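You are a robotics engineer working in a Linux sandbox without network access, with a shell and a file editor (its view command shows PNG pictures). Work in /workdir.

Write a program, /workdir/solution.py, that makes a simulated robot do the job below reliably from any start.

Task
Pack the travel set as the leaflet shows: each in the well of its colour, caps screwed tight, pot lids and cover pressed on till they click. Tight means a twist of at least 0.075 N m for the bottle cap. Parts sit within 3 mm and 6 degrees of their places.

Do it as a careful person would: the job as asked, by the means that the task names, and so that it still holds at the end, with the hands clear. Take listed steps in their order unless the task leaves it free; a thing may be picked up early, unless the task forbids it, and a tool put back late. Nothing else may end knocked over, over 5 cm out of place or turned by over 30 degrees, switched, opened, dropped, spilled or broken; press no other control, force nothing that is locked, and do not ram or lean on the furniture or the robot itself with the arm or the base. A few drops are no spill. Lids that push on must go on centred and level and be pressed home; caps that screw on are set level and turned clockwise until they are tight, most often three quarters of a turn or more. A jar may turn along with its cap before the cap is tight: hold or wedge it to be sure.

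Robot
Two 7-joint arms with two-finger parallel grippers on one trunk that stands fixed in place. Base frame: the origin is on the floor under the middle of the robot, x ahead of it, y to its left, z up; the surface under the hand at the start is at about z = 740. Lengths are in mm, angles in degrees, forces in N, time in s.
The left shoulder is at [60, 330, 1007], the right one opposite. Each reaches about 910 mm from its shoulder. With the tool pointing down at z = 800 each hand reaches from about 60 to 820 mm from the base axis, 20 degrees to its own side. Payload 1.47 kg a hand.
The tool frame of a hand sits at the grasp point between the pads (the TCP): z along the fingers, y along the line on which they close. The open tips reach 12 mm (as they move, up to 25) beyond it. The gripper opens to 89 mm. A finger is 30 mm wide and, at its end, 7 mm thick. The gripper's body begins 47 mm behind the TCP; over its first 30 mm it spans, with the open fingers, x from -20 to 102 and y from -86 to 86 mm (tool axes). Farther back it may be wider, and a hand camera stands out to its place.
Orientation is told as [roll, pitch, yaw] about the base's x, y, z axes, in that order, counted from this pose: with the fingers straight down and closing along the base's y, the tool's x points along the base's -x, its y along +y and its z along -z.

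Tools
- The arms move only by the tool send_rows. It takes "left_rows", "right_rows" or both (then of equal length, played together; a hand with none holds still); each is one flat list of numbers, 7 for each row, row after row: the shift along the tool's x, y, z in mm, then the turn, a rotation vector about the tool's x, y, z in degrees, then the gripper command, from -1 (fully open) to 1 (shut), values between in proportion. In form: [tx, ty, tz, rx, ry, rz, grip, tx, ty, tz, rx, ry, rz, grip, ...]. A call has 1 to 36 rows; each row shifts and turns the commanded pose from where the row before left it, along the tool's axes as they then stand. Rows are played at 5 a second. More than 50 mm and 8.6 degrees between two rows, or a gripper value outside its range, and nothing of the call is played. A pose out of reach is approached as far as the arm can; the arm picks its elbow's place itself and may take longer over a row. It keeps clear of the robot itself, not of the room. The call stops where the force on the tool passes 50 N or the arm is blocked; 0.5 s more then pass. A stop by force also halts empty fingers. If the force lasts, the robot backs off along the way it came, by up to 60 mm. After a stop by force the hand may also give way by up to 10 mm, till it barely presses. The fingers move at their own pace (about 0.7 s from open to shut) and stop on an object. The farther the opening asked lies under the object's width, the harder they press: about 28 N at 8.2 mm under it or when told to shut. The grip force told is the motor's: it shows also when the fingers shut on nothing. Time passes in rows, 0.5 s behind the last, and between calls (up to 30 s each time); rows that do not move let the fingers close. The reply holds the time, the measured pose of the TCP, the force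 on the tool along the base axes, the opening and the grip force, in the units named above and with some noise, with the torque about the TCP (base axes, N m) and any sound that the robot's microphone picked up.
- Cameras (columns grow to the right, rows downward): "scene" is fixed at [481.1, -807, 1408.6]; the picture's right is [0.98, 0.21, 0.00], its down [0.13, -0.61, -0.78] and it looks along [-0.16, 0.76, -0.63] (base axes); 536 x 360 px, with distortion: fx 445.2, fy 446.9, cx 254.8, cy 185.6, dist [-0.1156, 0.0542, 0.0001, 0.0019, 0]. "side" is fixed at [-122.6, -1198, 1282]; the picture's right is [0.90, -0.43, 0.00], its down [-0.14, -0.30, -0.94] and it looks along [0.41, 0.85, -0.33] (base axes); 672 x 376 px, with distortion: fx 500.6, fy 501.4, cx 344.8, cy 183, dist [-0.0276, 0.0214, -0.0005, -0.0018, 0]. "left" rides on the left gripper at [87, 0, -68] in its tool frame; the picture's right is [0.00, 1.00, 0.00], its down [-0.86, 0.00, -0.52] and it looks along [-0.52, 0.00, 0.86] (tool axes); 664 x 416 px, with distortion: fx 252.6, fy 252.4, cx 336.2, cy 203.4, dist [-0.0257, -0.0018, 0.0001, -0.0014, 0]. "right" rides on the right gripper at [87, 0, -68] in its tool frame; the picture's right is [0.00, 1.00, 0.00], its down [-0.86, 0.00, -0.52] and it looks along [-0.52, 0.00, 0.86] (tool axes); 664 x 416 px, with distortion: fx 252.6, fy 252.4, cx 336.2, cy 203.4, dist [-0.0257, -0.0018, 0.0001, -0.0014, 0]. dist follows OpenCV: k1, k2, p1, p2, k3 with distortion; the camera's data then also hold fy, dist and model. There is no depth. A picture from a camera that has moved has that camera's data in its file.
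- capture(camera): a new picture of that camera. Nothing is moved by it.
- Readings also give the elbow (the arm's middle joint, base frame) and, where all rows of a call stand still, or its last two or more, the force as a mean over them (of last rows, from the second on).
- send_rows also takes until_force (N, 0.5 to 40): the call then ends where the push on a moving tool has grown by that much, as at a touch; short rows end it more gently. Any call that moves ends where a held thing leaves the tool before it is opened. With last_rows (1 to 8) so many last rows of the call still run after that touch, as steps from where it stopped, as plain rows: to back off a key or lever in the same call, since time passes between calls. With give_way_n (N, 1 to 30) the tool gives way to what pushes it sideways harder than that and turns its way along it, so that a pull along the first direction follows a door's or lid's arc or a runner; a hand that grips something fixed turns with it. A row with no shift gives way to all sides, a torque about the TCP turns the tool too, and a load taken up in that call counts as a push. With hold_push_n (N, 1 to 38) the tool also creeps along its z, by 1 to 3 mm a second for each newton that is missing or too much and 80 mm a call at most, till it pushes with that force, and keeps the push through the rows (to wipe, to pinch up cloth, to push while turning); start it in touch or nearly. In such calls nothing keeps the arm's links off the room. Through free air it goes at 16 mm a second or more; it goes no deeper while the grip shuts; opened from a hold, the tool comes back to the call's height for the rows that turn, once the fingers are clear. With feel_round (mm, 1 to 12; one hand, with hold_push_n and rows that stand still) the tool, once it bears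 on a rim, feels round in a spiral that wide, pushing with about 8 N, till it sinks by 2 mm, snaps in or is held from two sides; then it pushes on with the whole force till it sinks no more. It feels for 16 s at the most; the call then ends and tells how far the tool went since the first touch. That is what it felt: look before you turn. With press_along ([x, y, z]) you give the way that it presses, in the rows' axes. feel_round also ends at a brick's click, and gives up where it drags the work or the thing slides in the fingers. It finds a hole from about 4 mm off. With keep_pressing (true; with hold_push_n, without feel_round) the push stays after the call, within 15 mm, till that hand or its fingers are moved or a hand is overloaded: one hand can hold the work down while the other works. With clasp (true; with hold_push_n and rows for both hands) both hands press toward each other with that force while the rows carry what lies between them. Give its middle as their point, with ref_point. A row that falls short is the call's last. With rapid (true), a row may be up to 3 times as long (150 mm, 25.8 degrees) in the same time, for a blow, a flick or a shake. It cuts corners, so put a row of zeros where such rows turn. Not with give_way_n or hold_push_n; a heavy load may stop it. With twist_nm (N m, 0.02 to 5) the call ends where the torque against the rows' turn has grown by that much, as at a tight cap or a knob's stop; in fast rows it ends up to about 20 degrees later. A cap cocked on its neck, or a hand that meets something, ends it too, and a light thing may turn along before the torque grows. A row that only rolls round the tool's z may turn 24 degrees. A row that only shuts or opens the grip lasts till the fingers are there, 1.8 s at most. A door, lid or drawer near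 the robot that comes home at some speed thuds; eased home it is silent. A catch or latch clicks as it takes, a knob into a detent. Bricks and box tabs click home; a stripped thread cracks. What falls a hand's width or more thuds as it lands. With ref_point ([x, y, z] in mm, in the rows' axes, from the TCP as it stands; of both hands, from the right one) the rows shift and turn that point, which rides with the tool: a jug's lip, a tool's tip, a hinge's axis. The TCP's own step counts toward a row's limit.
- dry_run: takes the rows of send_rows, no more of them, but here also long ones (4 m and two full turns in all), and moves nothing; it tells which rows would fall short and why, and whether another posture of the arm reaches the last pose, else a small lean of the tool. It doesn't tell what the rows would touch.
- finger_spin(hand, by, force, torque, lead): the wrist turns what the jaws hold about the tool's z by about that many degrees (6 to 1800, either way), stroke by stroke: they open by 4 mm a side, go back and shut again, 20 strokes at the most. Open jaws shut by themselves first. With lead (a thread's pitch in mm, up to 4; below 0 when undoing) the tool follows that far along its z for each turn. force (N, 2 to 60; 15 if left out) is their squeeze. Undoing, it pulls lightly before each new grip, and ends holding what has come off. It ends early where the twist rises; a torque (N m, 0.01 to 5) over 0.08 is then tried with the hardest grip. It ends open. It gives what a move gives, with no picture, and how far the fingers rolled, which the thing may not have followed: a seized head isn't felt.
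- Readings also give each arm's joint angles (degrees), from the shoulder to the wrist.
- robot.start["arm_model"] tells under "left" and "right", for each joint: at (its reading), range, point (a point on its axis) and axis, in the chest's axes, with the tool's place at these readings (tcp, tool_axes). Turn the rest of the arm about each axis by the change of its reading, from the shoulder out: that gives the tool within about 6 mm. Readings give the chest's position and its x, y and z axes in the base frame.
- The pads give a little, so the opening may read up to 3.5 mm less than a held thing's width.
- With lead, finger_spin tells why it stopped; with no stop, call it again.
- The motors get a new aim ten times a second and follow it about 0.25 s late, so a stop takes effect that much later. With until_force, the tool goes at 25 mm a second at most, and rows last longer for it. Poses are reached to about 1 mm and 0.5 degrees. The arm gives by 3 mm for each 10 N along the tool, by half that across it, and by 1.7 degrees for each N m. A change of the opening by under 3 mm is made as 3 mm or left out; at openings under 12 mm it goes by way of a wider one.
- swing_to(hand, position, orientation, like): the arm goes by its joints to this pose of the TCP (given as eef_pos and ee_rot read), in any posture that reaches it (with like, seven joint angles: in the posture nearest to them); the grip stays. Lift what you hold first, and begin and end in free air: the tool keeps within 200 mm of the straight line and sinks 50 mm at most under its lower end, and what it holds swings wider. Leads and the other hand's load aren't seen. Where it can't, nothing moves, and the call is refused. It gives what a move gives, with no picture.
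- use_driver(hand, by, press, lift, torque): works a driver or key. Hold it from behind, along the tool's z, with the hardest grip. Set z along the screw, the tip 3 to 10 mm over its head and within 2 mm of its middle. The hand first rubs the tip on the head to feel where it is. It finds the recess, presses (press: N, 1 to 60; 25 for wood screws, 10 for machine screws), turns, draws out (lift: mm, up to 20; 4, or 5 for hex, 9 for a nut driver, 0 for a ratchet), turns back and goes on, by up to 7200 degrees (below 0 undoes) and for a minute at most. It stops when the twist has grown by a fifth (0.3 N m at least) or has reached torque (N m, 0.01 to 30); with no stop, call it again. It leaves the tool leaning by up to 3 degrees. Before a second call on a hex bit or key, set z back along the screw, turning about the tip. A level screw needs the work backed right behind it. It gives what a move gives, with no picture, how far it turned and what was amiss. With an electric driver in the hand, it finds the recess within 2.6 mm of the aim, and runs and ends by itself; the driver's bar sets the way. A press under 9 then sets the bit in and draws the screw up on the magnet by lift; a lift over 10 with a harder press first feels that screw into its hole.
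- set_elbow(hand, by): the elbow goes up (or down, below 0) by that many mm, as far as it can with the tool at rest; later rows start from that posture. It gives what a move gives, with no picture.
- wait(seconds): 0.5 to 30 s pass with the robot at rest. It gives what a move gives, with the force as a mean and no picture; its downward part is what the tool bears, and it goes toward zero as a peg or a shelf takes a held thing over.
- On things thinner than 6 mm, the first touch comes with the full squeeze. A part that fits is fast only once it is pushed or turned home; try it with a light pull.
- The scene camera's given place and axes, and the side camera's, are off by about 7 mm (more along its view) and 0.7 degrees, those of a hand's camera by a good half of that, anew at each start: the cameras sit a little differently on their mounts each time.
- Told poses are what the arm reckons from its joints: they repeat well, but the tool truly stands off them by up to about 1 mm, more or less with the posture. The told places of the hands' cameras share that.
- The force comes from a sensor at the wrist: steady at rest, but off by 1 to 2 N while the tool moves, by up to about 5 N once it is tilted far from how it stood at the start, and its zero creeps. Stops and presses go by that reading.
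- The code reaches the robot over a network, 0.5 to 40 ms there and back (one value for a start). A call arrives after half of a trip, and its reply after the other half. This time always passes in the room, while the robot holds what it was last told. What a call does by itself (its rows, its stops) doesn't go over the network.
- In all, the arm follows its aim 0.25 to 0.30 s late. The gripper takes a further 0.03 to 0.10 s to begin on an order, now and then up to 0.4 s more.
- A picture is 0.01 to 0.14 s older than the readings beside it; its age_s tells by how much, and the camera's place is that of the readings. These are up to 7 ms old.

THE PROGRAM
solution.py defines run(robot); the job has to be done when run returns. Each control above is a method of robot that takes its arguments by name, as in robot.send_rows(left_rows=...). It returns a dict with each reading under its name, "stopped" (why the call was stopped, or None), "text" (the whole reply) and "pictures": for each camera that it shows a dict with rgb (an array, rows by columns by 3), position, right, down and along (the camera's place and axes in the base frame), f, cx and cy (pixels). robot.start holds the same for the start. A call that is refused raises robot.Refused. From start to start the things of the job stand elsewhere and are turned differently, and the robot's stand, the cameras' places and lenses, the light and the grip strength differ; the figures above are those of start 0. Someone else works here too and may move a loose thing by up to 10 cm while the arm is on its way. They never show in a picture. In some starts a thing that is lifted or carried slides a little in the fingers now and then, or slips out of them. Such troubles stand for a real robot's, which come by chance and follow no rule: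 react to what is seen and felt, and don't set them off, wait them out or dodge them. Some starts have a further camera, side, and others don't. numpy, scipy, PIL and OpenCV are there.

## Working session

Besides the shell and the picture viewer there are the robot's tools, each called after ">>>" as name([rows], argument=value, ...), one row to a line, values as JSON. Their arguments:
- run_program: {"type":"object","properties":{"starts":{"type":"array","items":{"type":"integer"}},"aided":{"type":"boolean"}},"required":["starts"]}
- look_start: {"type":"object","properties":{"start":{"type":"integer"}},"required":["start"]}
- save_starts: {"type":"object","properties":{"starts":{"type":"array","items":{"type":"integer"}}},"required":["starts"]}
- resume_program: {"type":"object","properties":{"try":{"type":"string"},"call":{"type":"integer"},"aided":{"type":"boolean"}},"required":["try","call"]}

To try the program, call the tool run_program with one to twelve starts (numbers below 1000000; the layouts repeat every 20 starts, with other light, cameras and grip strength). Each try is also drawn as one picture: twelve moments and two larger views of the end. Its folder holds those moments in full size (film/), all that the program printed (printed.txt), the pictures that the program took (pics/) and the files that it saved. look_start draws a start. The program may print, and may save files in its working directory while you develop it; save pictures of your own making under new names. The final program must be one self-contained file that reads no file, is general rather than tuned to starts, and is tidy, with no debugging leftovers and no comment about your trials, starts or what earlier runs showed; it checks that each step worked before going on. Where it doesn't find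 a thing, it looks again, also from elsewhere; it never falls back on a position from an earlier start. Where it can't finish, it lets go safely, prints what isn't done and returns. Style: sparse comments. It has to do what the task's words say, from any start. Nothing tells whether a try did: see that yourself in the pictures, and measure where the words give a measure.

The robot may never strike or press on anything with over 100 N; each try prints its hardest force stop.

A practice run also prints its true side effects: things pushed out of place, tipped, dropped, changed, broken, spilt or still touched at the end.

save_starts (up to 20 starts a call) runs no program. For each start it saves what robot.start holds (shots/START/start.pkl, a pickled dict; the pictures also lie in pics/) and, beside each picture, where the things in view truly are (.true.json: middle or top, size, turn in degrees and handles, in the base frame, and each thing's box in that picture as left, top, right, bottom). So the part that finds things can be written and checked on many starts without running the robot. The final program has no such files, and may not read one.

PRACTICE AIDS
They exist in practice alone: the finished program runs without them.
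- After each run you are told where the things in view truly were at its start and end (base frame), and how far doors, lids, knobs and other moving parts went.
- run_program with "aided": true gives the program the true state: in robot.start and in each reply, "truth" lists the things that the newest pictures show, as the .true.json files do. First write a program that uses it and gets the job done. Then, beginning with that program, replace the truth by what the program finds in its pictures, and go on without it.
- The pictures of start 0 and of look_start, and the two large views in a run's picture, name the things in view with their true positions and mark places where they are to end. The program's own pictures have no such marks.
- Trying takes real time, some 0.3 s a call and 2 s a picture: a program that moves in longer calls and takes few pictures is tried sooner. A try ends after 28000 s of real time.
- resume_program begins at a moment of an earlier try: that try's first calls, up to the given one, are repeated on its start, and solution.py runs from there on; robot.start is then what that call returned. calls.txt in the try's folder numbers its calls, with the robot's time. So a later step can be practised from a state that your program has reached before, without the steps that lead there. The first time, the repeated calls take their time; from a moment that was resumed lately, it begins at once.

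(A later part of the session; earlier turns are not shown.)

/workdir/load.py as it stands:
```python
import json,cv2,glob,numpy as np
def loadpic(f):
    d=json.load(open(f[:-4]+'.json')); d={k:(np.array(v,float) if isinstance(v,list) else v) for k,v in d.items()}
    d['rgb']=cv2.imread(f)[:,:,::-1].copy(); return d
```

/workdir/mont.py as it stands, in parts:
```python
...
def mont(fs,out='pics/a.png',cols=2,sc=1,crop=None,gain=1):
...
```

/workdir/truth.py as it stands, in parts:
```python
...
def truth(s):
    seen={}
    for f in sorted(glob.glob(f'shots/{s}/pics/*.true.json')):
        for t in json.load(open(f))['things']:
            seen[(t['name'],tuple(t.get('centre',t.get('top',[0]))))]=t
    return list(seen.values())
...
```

View /workdir/pics/a.png

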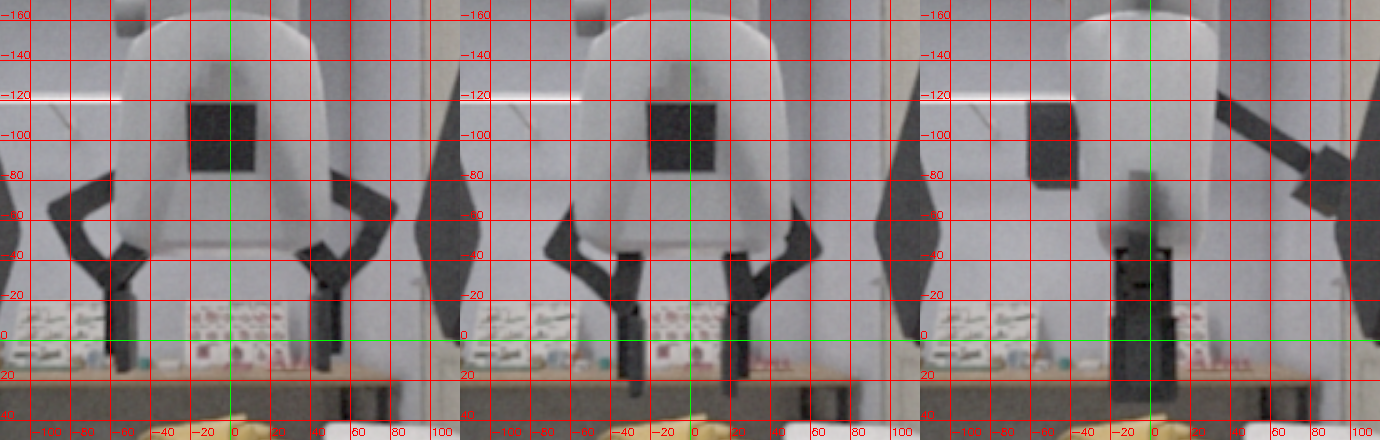

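```bash
cd /workdir && ls && cat geo.py && cat t2.py && cat base.py
```

```text
base.py
cal0.npy
geo.py
load.py
mont.py
pics
runs
shots
solution.py
start0
t1.py
t2.py
t3.py
t4.py
t5.py
t6.py
truth.py
import cv2
import numpy as np
from scipy.spatial.transform import Rotation

def pose(p=(0, 0, 0), turn=(0, 0, 0)):
    T = np.eye(4)
    T[:3, :3] = cv2.Rodrigues(np.radians(np.asarray(turn, float)))[0]
    T[:3, 3] = p
    return T
def apply(T, P):
    return np.asarray(P, float) @ T[:3, :3].T + T[:3, 3]
inv=np.linalg.inv
def rotvec(T): return Rotation.from_matrix(T[:3,:3]).as_rotvec(degrees=True)
def yaw_of(T): return np.degrees(np.arctan2(T[1,0],T[0,0]))
class View:
    def __init__(s,p):
        s.rgb=p['rgb'].astype(np.float32); s.told=np.eye(4); s.told[:3]=np.stack([p['right'],p['down'],p['along'],p['position']],1)
        s.told[:3,:3]=Rotation.from_matrix(s.told[:3,:3]).as_matrix()
        s.f=np.array([p['f'],p['fy']]); s.c=np.array([p['cx'],p['cy']]); s.d=p['dist']; s.mount=np.eye(4)
    def project(s,P,mount=None):
        T=s.told@(s.mount if mount is None else mount)
        q=(P-T[:3,3])@T[:3,:3]; z=np.maximum(q[...,2],1); x,y=q[...,0]/z,q[...,1]/z
        k1,k2,p1,p2,k3=s.d; r=np.minimum(x*x+y*y,4); g=1+r*(k1+r*(k2+r*k3))
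        return np.stack([x*g+2*p1*x*y+p2*(r+2*x*x),y*g+p1*(r+2*y*y)+2*p2*x*y],-1)*s.f+s.c
def sample(img,uv):
    uv=uv.astype(np.float32); return cv2.remap(img,uv[...,0],uv[...,1],cv2.INTER_LINEAR,borderMode=cv2.BORDER_REPLICATE)
def solve(fn,sig,scale,it=4,x=None):
    sig=np.asarray(sig,float); x=np.zeros(len(sig)) if x is None else x
    for _ in range(it):
        r=fn(x); J=np.stack([(fn(x+e)-r)/1e-3 for e in np.eye(len(x))*1e-3],1)
        w=1/(1+(r/scale)**2)**2 if _ else 1/(1+(r/scale)**2)
        x=x-np.linalg.solve(J.T@(J*w[:,None])+np.diag(sig**-2),J.T@(w*r)+x/sig**2)
    return x,fn(x)
from load import *; from mont import *; from geo import *
import sys
def rect(cx,a,b,step=3,m=2.5):
    P=[];N=[]
    for s in (-1,1):
        for t in np.arange(-b+m,b-m+.01,step): P.append([cx+s*a,t]);N.append([s,0])
        for t in np.arange(-a+m,a-m+.01,step): P.append([cx+t,s*b]);N.append([0,s])
    return np.array(P),np.array(N,float)
def model():
    P,N=rect(0,111,25.5); B=[np.zeros((len(P),2,6))]; B[0][:,0,0]=N[:,0];B[0][:,1,1]=N[:,1]; Ps=[P];Ns=[N]
    for i in range(-2,3):
        if i%2==0:
            P,N=rect(i*42.5,15.5,19.5); b=np.zeros((len(P),2,6)); b[:,0,2]=N[:,0]; b[:,1,3]=N[:,1]
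        else:
            a=np.linspace(0,2*np.pi,36,endpoint=False); N=np.c_[np.cos(a),np.sin(a)]; P=N*18.5+[i*42.5,0]; b=np.zeros((len(P),2,6)); b[:,:,4]=N
        b[:,0,5]=i; Ps.append(P);Ns.append(-N);B.append(b)
    P=np.vstack(Ps);N=np.vstack(Ns)
    return np.c_[P,np.full(len(P),24.)],np.c_[N,np.zeros(len(N))],np.vstack(B)
P,N,B=model()
def measure(v,T,P,N,reach):
    W=apply(T,P); uv=v.project(W); t=v.project(W+np.cross(N,[0,0,1])@T[:3,:3].T*.1)-uv; t/=np.linalg.norm(t,axis=1)[:,None]+1e-9
    n=np.c_[-t[:,1],t[:,0]]; n*=np.sign(np.sum((v.project(W+N@T[:3,:3].T*.1)-uv)*n,1))[:,None]
    s=np.arange(-reach-1,reach+1.01,.5); g=v.rgb.min(2)
    pr=sum(sample(g,uv[:,None]+n[:,None]*s[None,:,None]+t[:,None]*k) for k in (-1,0,1))/3
    d=pr[:,:-2]-pr[:,2:]; k=np.clip(np.argmax(d,1),1,d.shape[1]-2); i=np.arange(len(k))
    a,b,c=d[i,k-1],d[i,k],d[i,k+1]; off=s[k+1]+.5*np.clip((a-c)/(2*(a-2*b+c)-1e-6),-1,1)
    ok=(b>12)&(uv>reach+2).all(1)&(uv<[662-reach,414-reach]).all(1)&(abs(off)<reach)
    return ok,n[ok],np.sum(uv*n,1)[ok]+off[ok]
if __name__=='__main__':
  f=sorted(glob.glob('runs/004_start0/pics/*right.png'))[1:]
  vs=[View(loadpic(x)) for x in f[:14]]
  T0=pose([409,-116,746],[0,0,-90]); x=np.zeros(18)
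  for reach in (10,6,3,2):
    def st(x):
        Q=P.copy(); Q[:,:2]+=B@x[12:]; return T0@pose(x[:3],x[3:6]),pose(x[6:9],x[9:12]),Q
    T,M,Q=st(x)
    for v in vs: v.mount=M
    ms=[measure(v,T,Q,N,reach) for v in vs]
    def fn(x):
        T,M,Q=st(x); W=apply(T,Q)
        return np.concatenate([np.sum(v.project(W[ok],M)*n,1)-t for v,(ok,n,t) in zip(vs,ms)])
    x,r=solve(fn,[10,10,.001,1,1,5]+[5]*3+[1]*3+[1]*6,reach/3,x=x)
    print(np.round(x,2),len(r),np.median(abs(r)))
  T,M,Q=st(x); np.save('cal0.npy',M)
  for v,(ok,n,t) in zip(vs,ms):
    y,r=solve(lambda y:np.sum(v.project(apply(T@pose(y[:3],y[3:]),Q[ok]),M)*n,1)-t,[5,5,5,.001,.001,3],.6)
    print(np.round(y,2),ok.sum(),np.median(abs(r)).round(2))
import numpy as np, cv2, pickle, time
from scipy.spatial.transform import Rotation as Rot
R0=np.diag([-1.,1,-1])
def ori(r=0,p=0,y=0): return Rot.from_euler('xyz',[r,p,y],degrees=True).as_matrix()@R0
def tip(w): return 12+(55**2-(35.465-(88.8-w)/2)**2)**.5-42.04
class H:
    def __init__(s,robot,side):
        s.r=robot; s.side=side; s.g=1-2*robot.start[side+'_grip_width']/88.8; s.g=max(-1,s.g); s.upd(robot.start); s.sync()
    def sync(s): s.cp,s.cR=s.p.copy(),s.R.copy()
    def upd(s,o):
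        s.o=o; s.p=np.array(o[s.side+'_eef_pos']); s.R=ori(*o[s.side+'_ee_rot']); return o
    def show(s,tag=''):
        o=s.o; k=s.side
        extra=[l for l in o['text'].split('\n') if not l.startswith(('stopped in','left_','right_','clock','chest','left joints','right joints'))]
        print(tag,o[k+'_eef_pos'],o[k+'_ee_rot'],'F',o[k+'_contact_force'],'M',o[k+'_moment'],'w',o[k+'_grip_width'],o[k+'_finger_force'],'t',o['clock'],(o['stopped'] or '')[:90],extra or '')
    def rows(s,q,Q,step=45,ang=8):
        p,R=s.cp.copy(),s.cR.copy(); out=[]
        q=np.array(q,float); Q=R if Q is None else Q
        rv=Rot.from_matrix(R.T@Q).as_rotvec()
        n=max(1,int(np.ceil(max(np.linalg.norm(q-p)/step,np.degrees(np.linalg.norm(rv))/ang))))
        d=(q-p)/n
        for i in range(n):
            out.append([*(R.T@d),*np.degrees(rv/n),s.g]); R=R@Rot.from_rotvec(rv/n).as_matrix()
        s.cp,s.cR=q,Q
        return out
    def go(s,q,Q=None,g=None,step=45,ang=8,still=0,**k):
        if g is not None: s.g=g
        r=s.rows(q,Q,step,ang)+[[0]*6+[s.g]]*still
        for i in range(0,len(r),36):
            o=s.upd(s.r.send_rows(**{s.side+'_rows':[float(x) for a in r[i:i+36] for x in a]},**k))
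            if o['stopped']: s.sync(); break
        if 'hold_push_n' in k: s.sync()
        return o
    def fine(s,q,Q=None):
        Q=s.cR if Q is None else Q; q=np.array(q,float)
        s.go(q,Q)
        for i in range(4):
            e=q-s.p
            if np.linalg.norm(e[:2])<.3: break
            s.go(s.cp+e*.8,Q)
        return s.o
    def grip(s,w,n=1):
        s.g=1-2*w/88.8
        return s.upd(s.r.send_rows(**{s.side+'_rows':[0,0,0,0,0,0,s.g]*n}))
    def pic(s):
        return s.r.capture(camera=s.side)
```

```bash
cd /workdir && cat solution.py | head -150; cat truth.py mont.py load.py; ls runs runs/010_start12 runs/010_start12/pics
```

```text
import numpy as np, cv2, pickle, time
from scipy.spatial.transform import Rotation as Rot
R0=np.diag([-1.,1,-1])
def ori(r=0,p=0,y=0): return Rot.from_euler('xyz',[r,p,y],degrees=True).as_matrix()@R0
def tip(w): return 12+(55**2-(35.465-(88.8-w)/2)**2)**.5-42.04
class H:
    def __init__(s,robot,side):
        s.r=robot; s.side=side; s.g=1-2*robot.start[side+'_grip_width']/88.8; s.g=max(-1,s.g); s.upd(robot.start); s.sync()
    def sync(s): s.cp,s.cR=s.p.copy(),s.R.copy()
    def upd(s,o):
        s.o=o; s.p=np.array(o[s.side+'_eef_pos']); s.R=ori(*o[s.side+'_ee_rot']); return o
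    def show(s,tag=''):
        o=s.o; k=s.side
        extra=[l for l in o['text'].split('\n') if not l.startswith(('stopped in','left_','right_','clock','chest','left joints','right joints'))]
        print(tag,o[k+'_eef_pos'],o[k+'_ee_rot'],'F',o[k+'_contact_force'],'M',o[k+'_moment'],'w',o[k+'_grip_width'],o[k+'_finger_force'],'t',o['clock'],(o['stopped'] or '')[:90],extra or '')
    def rows(s,q,Q,step=45,ang=8):
        p,R=s.cp.copy(),s.cR.copy(); out=[]
        q=np.array(q,float); Q=R if Q is None else Q
        rv=Rot.from_matrix(R.T@Q).as_rotvec()
        n=max(1,int(np.ceil(max(np.linalg.norm(q-p)/step,np.degrees(np.linalg.norm(rv))/ang))))
        d=(q-p)/n
        for i in range(n):
            out.append([*(R.T@d),*np.degrees(rv/n),s.g]); R=R@Rot.from_rotvec(rv/n).as_matrix()
        s.cp,s.cR=q,Q
        return out
    def go(s,q,Q=None,g=None,step=45,ang=8,still=0,**k):
        if g is not None: s.g=g
        r=s.rows(q,Q,step,ang)+[[0]*6+[s.g]]*still
        for i in range(0,len(r),36):
            o=s.upd(s.r.send_rows(**{s.side+'_rows':[float(x) for a in r[i:i+36] for x in a]},**k))
            if o['stopped']: s.sync(); break
        if 'hold_push_n' in k: s.sync()
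        return o
    def fine(s,q,Q=None):
        Q=s.cR if Q is None else Q; q=np.array(q,float)
        s.go(q,Q)
        for i in range(4):
            e=q-s.p
            if np.linalg.norm(e[:2])<.3: break
            s.go(s.cp+e*.8,Q)
        return s.o
    def grip(s,w,n=1):
        s.g=1-2*w/88.8
        return s.upd(s.r.send_rows(**{s.side+'_rows':[0,0,0,0,0,0,s.g]*n}))
    def pic(s):
        return s.r.capture(camera=s.side)
def run(robot):
    L=H(robot,'left'); R=H(robot,'right')
    def sh(h,t): h.show(t); print('   ',h.o[h.side+'_joint angles'])
    L.go([330,400,1000],ori(0,0,90))
    c=np.array([435,-115,770.])
    R.go([400,-150,950],ori(0,0,-60))
    for yaw,t in ((-60,0),(-90,20),(-90,-25),(-180,0),(-180,-20),(-270,20),(-270,-25),(-270,0)):
        Q=ori(0,t,yaw); cam=c-Q@np.array([-.33,0,.94])*230
        R.go(cam-Q@[87,0,-68],Q,still=1); R.pic()
    Q=ori(0,0,91); g=np.array([534,-73,0.])+Q[:,0]*60
    R.go(g+[0,0,880],Q); R.pic(); R.fine(g+[0,0,804-18+15]); sh(R,'pre'); R.grip(0); sh(R,'grip'); R.pic()
    R.go(g+[0,0,900]); R.pic()
    C=np.array([400,-20,930.]); Rx=lambda a:Rot.from_euler('x',a,degrees=True).as_matrix()
    QA=Rx(45)@ori(0,0,180); QB=Rx(-45)@ori(0,0,0)
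    R.go(C+[60,0,0],ori(0,0,180)); R.go(C+[60,0,0]-QA[:,2]*26,QA); sh(R,'A'); R.pic()
    L.go([400,200,1050],ori(0,0,20))
    L.go(C-QB[:,2]*140,QB); sh(L,'B0'); L.pic(); R.pic(); robot.capture(camera='scene');robot.capture(camera='side')
    L.grip(76)
    L.go(C-QB[:,2]*37,QB,step=10); sh(L,'B1'); L.pic(); R.pic(); robot.capture(camera='scene');robot.capture(camera='side')
    L.grip(0); sh(L,'Bg'); R.grip(88.8); sh(R,'Ao'); R.go(R.cp-QA[:,2]*70,step=15); sh(R,'Ab'); L.pic(); R.pic()
    R.go([400,-300,1000],ori(0,0,180))
    L.go([400,100,950],ori(0,0,90)); L.pic()
    L.go([525,-100,930],ori(0,0,90)); L.go([525,-100,835]); L.go([525,-100,810],step=3,until_force=4); sh(L,'down'); L.grip(76); L.go([525,-100,950]); L.pic()
    L.go([400,200,1000],ori(0,0,180)); L.go([400,130,930],ori(0,0,270)); L.go([400,60,930],ori(0,-50,270)); sh(L,'look')
    for yaw,w in ((-90,88.8),(-90,38),(-180,38)):
        R.go([400,-160,900],ori(0,0,yaw)); R.grip(w); sh(R,'pose'); L.pic()
import json,glob,pickle
def truth(s):
    seen={}
    for f in sorted(glob.glob(f'shots/{s}/pics/*.true.json')):
        for t in json.load(open(f))['things']:
            seen[(t['name'],tuple(t.get('centre',t.get('top',[0]))))]=t
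    return list(seen.values())
if __name__=='__main__':
    for s in range(4,20):
        st=pickle.load(open(f'shots/{s}/start.pkl','rb'))
        print('==',s,len(st['pictures']),st['left_eef_pos'],st['right_eef_pos'])
        o=[]
        for t in sorted(truth(s),key=lambda t:t['name']):
            if 'size' not in t: o.append(str(t)); continue
            o.append(f"{t['name'].split()[-1]}{tuple(int(x) for x in t['centre'])}y{int(t['yaw'])}"+(f" T{t['tilt']}" if t['tilt'] else '')+ (str(t['size']) if t['name'].split()[-1] not in ('cap','lid','pot','bottle','cover','case','board','leaflet') else ''))
        print('   ','; '.join(o).replace(', ',','))
import cv2,sys,glob,numpy as np
def mont(fs,out='pics/a.png',cols=2,sc=1,crop=None,gain=1):
    ims=[cv2.imread(f) if isinstance(f,str) else f for f in fs]
    if crop: ims=[i[crop[1]:crop[3],crop[0]:crop[2]] for i in ims]
    ims=[cv2.resize(i,None,fx=sc,fy=sc,interpolation=cv2.INTER_CUBIC if sc>1 else cv2.INTER_AREA) for i in ims]
    h=max(i.shape[0] for i in ims); w=max(i.shape[1] for i in ims)
    ims=[np.pad(i,((0,h-i.shape[0]),(0,w-i.shape[1]),(0,0))) for i in ims]
    while len(ims)%cols: ims.append(ims[0]*0)
    cv2.imwrite(out,np.clip(np.vstack([np.hstack(ims[i:i+cols]) for i in range(0,len(ims),cols)])*float(gain),0,255).astype(np.uint8))
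import json,cv2,glob,numpy as np
def loadpic(f):
    d=json.load(open(f[:-4]+'.json')); d={k:(np.array(v,float) if isinstance(v,list) else v) for k,v in d.items()}
    d['rgb']=cv2.imread(f)[:,:,::-1].copy(); return d
runs:
002_start0
003_start2
004_start0
005_start0
006_start0
007_start0
008_start0
009_start0
010_start12

runs/010_start12:
calls.txt
film
film.png
pics
printed.txt
solution.py

runs/010_start12/pics:
000_left.json
000_left.png
000_right.json
000_right.png
000_scene.json
000_scene.png
000_side.json
000_side.png
005_right.json
005_right.png
007_right.json
007_right.png
009_right.json
009_right.png
012_right.json
012_right.png
014_right.json
014_right.png
016_right.json
016_right.png
019_right.json
019_right.png
021_right.json
021_right.png
023_right.json
023_right.png
031_right.json
031_right.png
033_right.json
033_right.png
037_right.json
037_right.png
041_left.json
041_left.png
042_right.json
042_right.png
043_scene.json
043_scene.png
044_side.json
044_side.png
047_left.json
047_left.png
048_right.json
048_right.png
049_scene.json
049_scene.png
050_side.json
050_side.png
054_left.json
054_left.png
055_right.json
055_right.png
059_left.json
059_left.png
067_left.json
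067_left.png
075_left.json
075_left.png
078_left.json
078_left.png
082_left.json
082_left.png
```

```bash
cd /workdir && python truth.py; python - <<'E'
from truth import *
import pickle
for s in range(4):
    print(s); 
    for t in truth(s): print('  ',t if s==0 else (t['name'],t.get('centre'),t.get('yaw'),t.get('tilt')))
from mont import *
import glob
f=sorted(glob.glob('runs/004_start0/pics/*right.png'))
mont([f[0],f[1],f[5],f[16],f[20],f[24]],cols=2)
E
```

```text
== 4 4 [504.7, 360.0, 1008.3] [382.9, -82.7, 1071.9]
    board(428,-15,743)y-90; cap(466,132,754)y49; cap(310,-135,754)y-90; cap(276,-79,752)y-122 T21; cover(540,-15,786)y-90; pot(361,208,757)y84; pot(464,-176,761)y-150 T15; lid(293,13,752)y-114; lid(278,136,749)y174 T11; bottle(360,-116,780)y-12; bottle(381,7,780)y101; bottle(428,-263,774)y-53; case(453,-15,758)y-90; leaflet(728,-105,873)y-93
== 5 4 [452.3, 99.1, 1012.4] [463.8, -339.5, 1042.8]
    board(428,-115,743)y-90; cap(369,19,754)y-35; cap(284,-245,754)y-117; cap(381,-43,754)y-61; cover(565,-161,775)y-83 T90; pot(342,96,757)y-135; pot(477,-367,757)y154; t-shirt(618,-614,770)y-89[180.0,199.0,20.0]; lid(301,-155,752)y151; lid(310,-55,752)y-90; bottle(358,-330,774)y98; bottle(377,-179,780)y-139; bottle(373,-115,780)y-90; case(453,-115,758)y-90; leaflet(749,-176,873)y-86; {'name': 'yellow t-shirt','centre': [382.0,-602.0,763.0],'corners': [[284.0,-679.0,754.0],[438.0,-702.0,763.0],[487.0,-609.0,742.0],[341.0,-489.0,745.0]],'top_z': 800.0,'own_corners': [[293.0,-622.0,742.0],[363.0,-681.0,755.0],[437.0,-690.0,751.0],[347.0,-501.0,741.0]],'lies_open': 0.24,'neck': [489.0,-635.0,754.0],'box': [363,344,492,379]}
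== 6 4 [372.3, 122.7, 1086.9] [400.9, -232.3, 1085.7]
    board(378,-65,743)y-90; cap(296,151,748)y-170; cap(259,-197,754)y-111; cap(249,143,748)y-60; cover(490,-65,786)y-90; pot(328,70,763)y-117; pot(431,-214,763)y12; lid(237,-94,752)y150; lid(260,-5,752)y-90; bottle(367,-258,774)y112; bottle(309,-131,780)y93; bottle(323,-65,780)y-90; case(403,-65,758)y-90; leaflet(640,-12,873)y-89
== 7 4 [462.7, 267.8, 993.8] [439.4, -145.1, 1017.8]
    board(378,35,743)y-90; cap(259,-64,754)y96; cap(245,-201,748)y-36; cap(357,241,748)y-61; cover(490,35,786)y-90; pot(247,182,763)y83; pot(393,-149,757)y157; t-shirt(568,-464,770)y-89[180.0,199.0,20.0]; lid(248,247,746)y-10; lid(237,102,752)y33; bottle(315,-14,780)y-169; bottle(323,95,780)y-90; bottle(323,35,780)y-90; case(405,69,758)y-86; leaflet(696,-48,873)y-78; {'name': 'yellow t-shirt','centre': [332.0,-452.0,763.0],'corners': [[234.0,-529.0,754.0],[388.0,-551.0,763.0],[437.0,-459.0,742.0],[291.0,-339.0,745.0]],'top_z': 800.0,'own_corners': [[243.0,-472.0,742.0],[313.0,-531.0,755.0],[387.0,-540.0,751.0],[297.0,-351.0,741.0]],'lies_open': 0.24,'neck': [439.0,-485.0,754.0],'box': [275,135,335,172]}
== 8 4 [383.7, 78.8, 1060.5] [465.0, -436.3, 1083.7]
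    board(428,-65,743)y-90; cap(289,-283,748)y-179; cap(294,-187,754)y93; cap(444,142,748)y-112; cover(562,-33,775)y91 T90; pot(355,12,763)y-76; pot(343,-202,763)y111; t-shirt(624,-558,750)y-91[180.0,199.0,20.0]; t-shirt(618,-564,770)y-89[180.0,199.0,20.0]; lid(313,146,746)y-21; lid(302,-16,752)y87; bottle(496,-286,774)y93; bottle(341,-112,780)y81; bottle(400,-279,774)y34; case(453,-65,758)y-90; {'name': 'yellow t-shirt','centre': [382.0,-552.0,763.0],'corners': [[284.0,-629.0,754.0],[438.0,-651.0,763.0],[487.0,-559.0,742.0],[341.0,-439.0,745.0]],'top_z': 800.0,'own_corners': [[293.0,-572.0,742.0],[363.0,-631.0,755.0],[438.0,-640.0,751.0],[347.0,-451.0,741.0]],'lies_open': 0.24,'neck': [489.0,-585.0,754.0],'box': [395,361,455,379]}
== 9 4 [412.3, 209.7, 1047.1] [441.4, -139.2, 1030.3]
    board(428,-15,743)y-90; cap(287,178,748)y-89; cap(311,-250,748)y-5; cap(310,-75,754)y-90; cover(540,-15,786)y-90; pot(344,124,763)y35; pot(479,-172,762)y-176 T20; lid(310,-15,752)y-90; lid(310,45,752)y-90; bottle(373,-75,780)y-90; bottle(319,-138,780)y-175; bottle(378,19,780)y-48; case(466,44,758)y-90; leaflet(733,-72,873)y-84
== 10 4 [431.3, 166.3, 1018.5] [410.7, -213.4, 1075.5]
    board(482,-52,743)y-87; cap(327,132,748)y158; cap(367,-188,754)y97; cap(335,-142,752)y-115 T22; cover(594,-46,786)y-87; pot(523,121,757)y-50; pot(422,-114,763)y-129; lid(420,49,752)y-166; lid(334,26,752)y97; bottle(414,-286,774)y162; bottle(594,-257,774)y-120; bottle(380,-51,780)y126; case(507,-50,758)y-87
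== 11 4 [450.7, 105.6, 990.4] [379.9, -264.2, 1096.9]
    board(378,-121,743)y-89; cap(241,-6,754)y-14; cap(258,-212,754)y32; cap(322,-3,754)y-107; cover(490,-120,786)y-89; pot(264,90,757)y128; pot(300,-335,757)y95; lid(406,109,746)y-1; lid(403,32,751)y-83 T18; bottle(415,-342,774)y-42; bottle(332,-143,780)y-96; bottle(428,-269,780)y-106; case(403,-121,758)y-89; leaflet(669,-35,873)y-87
== 12 4 [448.2, 115.2, 1029.9] [409.6, -215.7, 1055.8]
    board(410,-115,743)y-91; cap(468,43,752)y127 T19; cap(287,-361,748)y23; cap(442,122,748)y-33; cover(534,-73,775)y91 T90; pot(298,99,757)y-157; pot(416,-276,761)y-32 T15; lid(292,-112,752)y-91; lid(347,11,752)y-97; bottle(340,-248,780)y1; bottle(356,-54,780)y-91; bottle(490,-348,774)y-89; case(435,-115,758)y-91; leaflet(724,-207,873)y-91
== 13 4 [401.5, 230.1, 1037.5] [433.9, -162.6, 1043.1]
    board(422,-10,743)y-90; cap(272,48,753)y84 T29; cap(272,-116,753)y-42 T24; cap(304,-70,754)y-90; cover(534,-9,786)y-90; pot(331,199,757)y-168; pot(416,-171,761)y-162 T15; lid(329,108,752)y-102; lid(451,191,746)y-121; bottle(345,-249,774)y-141; bottle(366,50,780)y-90; bottle(371,-35,780)y-14; case(447,-9,758)y-90; leaflet(725,-131,873)y-103; {'name': 'yellow t-shirt','centre': [382.0,-502.0,763.0],'corners': [[284.0,-579.0,754.0],[438.0,-601.0,763.0],[487.0,-509.0,742.0],[341.0,-389.0,745.0]],'top_z': 800.0,'own_corners': [[293.0,-522.0,742.0],[363.0,-581.0,755.0],[437.0,-590.0,751.0],[347.0,-401.0,741.0]],'lies_open': 0.24,'neck': [489.0,-535.0,754.0],'box': [437,364,504,379]}
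== 14 4 [438.3, 147.2, 1047.1] [420.0, -194.3, 1080.3]
    board(428,-115,743)y-90; cap(318,41,753)y47 T24; cap(278,-236,753)y119 T26; cap(302,-57,754)y129; cover(540,-115,786)y-90; pot(302,-114,763)y51; pot(340,-237,763)y-180; lid(519,42,750)y66 T15; lid(474,135,746)y132; bottle(377,-90,780)y7; bottle(318,-181,780)y178; bottle(339,-312,774)y102; case(453,-115,758)y-90; leaflet(753,-68,873)y-95
== 15 4 [390.0, 36.2, 1052.5] [420.7, -352.3, 1073.1]
    board(388,-124,743)y-93; cap(239,-99,753)y-172 T25; cap(245,-162,754)y162; cap(255,84,748)y90; cover(500,-131,786)y-93; pot(408,88,757)y-163; pot(448,-300,757)y-128; t-shirt(568,-614,770)y-89[180.0,199.0,20.0]; lid(350,-9,752)y-52; lid(264,-43,752)y48; bottle(271,-290,774)y-8; bottle(337,-61,780)y-93; bottle(333,-121,780)y-93; case(413,-126,758)y-93; leaflet(686,-129,873)y-88; {'name': 'yellow t-shirt','centre': [332.0,-602.0,763.0],'corners': [[234.0,-679.0,754.0],[388.0,-702.0,763.0],[437.0,-609.0,742.0],[291.0,-489.0,745.0]],'top_z': 800.0,'own_corners': [[243.0,-622.0,742.0],[313.0,-681.0,755.0],[387.0,-690.0,751.0],[297.0,-501.0,741.0]],'lies_open': 0.24,'neck': [439.0,-635.0,754.0],'box': [241,142,326,180]}
== 16 4 [432.7, 163.8, 1013.7] [407.6, -219.4, 1026.1]
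    board(378,-65,743)y-90; cap(245,50,754)y-31; cap(247,-287,748)y134; cap(244,-183,754)y-119; cover(490,-65,786)y-90; pot(442,150,757)y73; pot(322,-306,757)y-120; lid(260,-65,752)y-90; lid(264,152,746)y-65; bottle(411,-306,774)y128; bottle(322,-184,780)y62; bottle(331,-116,780)y127; case(403,-65,758)y-90; leaflet(662,-72,873)y-93; {'name': 'yellow t-shirt','centre': [332.0,-552.0,763.0],'corners': [[234.0,-629.0,754.0],[388.0,-651.0,763.0],[437.0,-559.0,742.0],[291.0,-439.0,745.0]],'top_z': 800.0,'own_corners': [[243.0,-572.0,742.0],[313.0,-631.0,755.0],[388.0,-640.0,751.0],[297.0,-451.0,741.0]],'lies_open': 0.24,'neck': [439.0,-585.0,754.0]}
== 17 4 [441.8, 137.0, 1025.6] [411.7, -211.5, 1049.3]
    board(378,-115,743)y-90; cap(450,42,753)y-175 T23; cap(248,-193,754)y-113; cap(228,-54,753)y-110 T25; cover(490,-115,786)y-90; pot(366,50,761)y124 T12; pot(355,-326,757)y-138; lid(260,-115,752)y-90; lid(274,82,746)y-65; bottle(274,-347,774)y146; bottle(323,-55,780)y-90; bottle(323,-115,780)y-90; case(403,-115,758)y-90; leaflet(707,-59,873)y-109
== 18 4 [431.9, 314.4, 1064.9] [499.4, -25.8, 1021.3]
    board(378,35,743)y-90; cap(254,222,748)y-133; cap(229,-121,752)y168 T17; cap(258,-56,754)y-116; cover(490,35,786)y-90; pot(345,235,757)y-89; pot(314,-57,763)y-59; lid(246,61,752)y-44; lid(271,152,752)y66; bottle(333,-198,774)y90; bottle(323,95,780)y-90; bottle(311,20,780)y118; case(403,35,758)y-90; leaflet(676,119,873)y-95
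== 19 4 [453.8, 92.0, 1018.1] [395.9, -239.8, 1081.9]
    board(428,-115,743)y-90; cap(374,102,748)y73; cap(284,12,754)y67; cap(348,27,754)y68; cover(540,-115,786)y-90; pot(302,-320,757)y-96; pot(422,-351,757)y22; lid(310,-115,752)y-90; lid(310,-55,752)y-90; bottle(358,-352,774)y174; bottle(373,-55,780)y-90; bottle(386,-128,780)y5; case(453,-115,758)y-90; leaflet(737,-181,873)y-103
0
   {'name': 'travel case', 'centre': [409.0, -116.0, 758.0], 'size': [230.0, 58.0, 24.0], 'yaw': -90.0, 'tilt': 0, 'foot_top_z': [746.0, 770.0], 'box': [322, 203, 379, 247]}
   {'name': 'travel bottle', 'centre': [452.0, -349.0, 774.0], 'size': [30.0, 38.0, 68.0], 'yaw': 74.0, 'tilt': 0, 'foot_top_z': [740.0, 808.0], 'box': [401, 236, 421, 267]}
   {'name': 'cream pot', 'centre': [314.0, 3.0, 763.0], 'size': [36.0, 36.0, 35.0], 'yaw': -113.0, 'tilt': 0, 'foot_top_z': [746.0, 781.0], 'box': [291, 203, 302, 220]}
   {'name': 'travel bottle', 'centre': [330.0, -56.0, 780.0], 'size': [30.0, 38.0, 68.0], 'yaw': -90.0, 'tilt': 0, 'foot_top_z': [746.0, 814.0], 'box': [302, 199, 319, 226]}
   {'name': 'cream pot', 'centre': [316.0, -196.0, 763.0], 'size': [36.0, 36.0, 35.0], 'yaw': -33.0, 'tilt': 0, 'foot_top_z': [746.0, 781.0], 'box': [320, 231, 335, 249]}
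   {'name': 'travel bottle', 'centre': [329.0, -116.0, 780.0], 'size': [30.0, 38.0, 68.0], 'yaw': -90.0, 'tilt': 0, 'foot_top_z': [746.0, 814.0], 'box': [311, 206, 328, 235]}
   {'name': 'bottle cap', 'centre': [344.0, 100.0, 748.0], 'size': [25.0, 25.0, 17.0], 'yaw': -47.0, 'tilt': 0, 'foot_top_z': [740.0, 757.0], 'box': [291, 199, 300, 205]}
   {'name': 'pot lid', 'centre': [246.0, 89.0, 746.0], 'size': [36.0, 36.0, 12.0], 'yaw': 144.0, 'tilt': 0, 'foot_top_z': [740.0, 752.0], 'box': [257, 206, 271, 215]}
   {'name': 'bottle cap', 'centre': [255.0, -347.0, 748.0], 'size': [25.0, 25.0, 17.0], 'yaw': 33.0, 'tilt': 0, 'foot_top_z': [740.0, 757.0], 'box': [324, 273, 336, 286]}
   {'name': 'pot lid', 'centre': [243.0, 8.0, 752.0], 'size': [36.0, 36.0, 12.0], 'yaw': 105.0, 'tilt': 0, 'foot_top_z': [746.0, 758.0], 'box': [265, 214, 279, 223]}
   {'name': 'bottle cap', 'centre': [266.0, -175.0, 754.0], 'size': [25.0, 25.0, 17.0], 'yaw': -90.0, 'tilt': 0, 'foot_top_z': [746.0, 763.0], 'box': [299, 238, 310, 249]}
   {'name': 'case cover', 'centre': [496.0, -117.0, 786.0], 'size': [230.0, 58.0, 81.0], 'yaw': -90.0, 'tilt': 0, 'foot_top_z': [746.0, 827.0], 'box': [349, 180, 411, 240]}
   {'name': 'black work board', 'centre': [384.0, -116.0, 743.0], 'size': [300.0, 290.0, 6.0], 'yaw': -90.0, 'tilt': 0, 'foot_top_z': [740.0, 746.0], 'box': [271, 202, 409, 267]}
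   {'name': 'travel leaflet', 'centre': [693.0, -18.0, 873.0], 'size': [420.0, 193.0, 265.0], 'yaw': -92.0, 'tilt': 0, 'foot_top_z': [740.0, 1005.0], 'box': [360, 100, 489, 232]}
1
   ('travel case', [403.0, -65.0, 758.0], -90.0, 0)
   ('travel bottle', [298.0, -187.0, 780.0], -151.0, 0)
   ('cream pot', [420.0, 95.0, 761.0], -34.0, 16)
   ('travel bottle', [323.0, -5.0, 780.0], -90.0, 0)
   ('cream pot', [302.0, -262.0, 757.0], -62.0, 0)
   ('travel bottle', [417.0, -277.0, 774.0], -121.0, 0)
   ('bottle cap', [256.0, -42.0, 754.0], -105.0, 0)
   ('pot lid', [333.0, 96.0, 750.0], -23.0, 12)
   ('bottle cap', [265.0, -128.0, 754.0], 126.0, 0)
   ('pot lid', [258.0, 113.0, 746.0], 10.0, 0)
   ('bottle cap', [240.0, -283.0, 748.0], -25.0, 0)
   ('case cover', [490.0, -65.0, 786.0], -90.0, 0)
   ('black work board', [378.0, -65.0, 743.0], -90.0, 0)
   ('travel leaflet', [685.0, -98.0, 873.0], -82.0, 0)
2
   ('travel case', [403.0, 35.0, 758.0], -90.0, 0)
   ('travel bottle', [279.0, -18.0, 780.0], -57.0, 0)
   ('cream pot', [234.0, 233.0, 757.0], 177.0, 0)
   ('travel bottle', [323.0, 95.0, 780.0], -90.0, 0)
   ('cream pot', [421.0, -199.0, 757.0], -25.0, 0)
   ('travel bottle', [323.0, 35.0, 780.0], -90.0, 0)
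   ('bottle cap', [263.0, -157.0, 748.0], -79.0, 0)
   ('pot lid', [234.0, 82.0, 752.0], 159.0, 0)
   ('bottle cap', [260.0, -85.0, 754.0], -90.0, 0)
   ('pot lid', [459.0, 270.0, 746.0], 178.0, 0)
   ('bottle cap', [285.0, 247.0, 748.0], -67.0, 0)
   ('case cover', [497.0, 80.0, 775.0], 84.0, 90)
   ('black work board', [378.0, 35.0, 743.0], -90.0, 0)
   ('travel leaflet', [696.0, 13.0, 873.0], -88.0, 0)
3
   ('travel case', [455.0, -41.0, 758.0], -95.0, 0)
   ('travel bottle', [370.0, -93.0, 780.0], -95.0, 0)
   ('cream pot', [374.0, 213.0, 757.0], 3.0, 0)
   ('travel bottle', [383.0, -228.0, 774.0], 43.0, 0)
   ('cream pot', [379.0, -156.0, 763.0], -95.0, 0)
   ('travel bottle', [372.0, -6.0, 780.0], 9.0, 0)
   ('bottle cap', [425.0, 209.0, 748.0], 1.0, 0)
   ('pot lid', [498.0, 158.0, 746.0], -160.0, 0)
   ('bottle cap', [289.0, -103.0, 754.0], -152.0, 0)
   ('pot lid', [297.0, 111.0, 751.0], 92.0, 15)
   ('bottle cap', [281.0, -206.0, 748.0], -64.0, 0)
   ('case cover', [542.0, -49.0, 786.0], -95.0, 0)
   ('black work board', [430.0, -38.0, 743.0], -95.0, 0)
   ('yellow t-shirt', [382.0, -502.0, 763.0], None, None)
   ('travel leaflet', [760.0, -69.0, 873.0], -107.0, 0)
```

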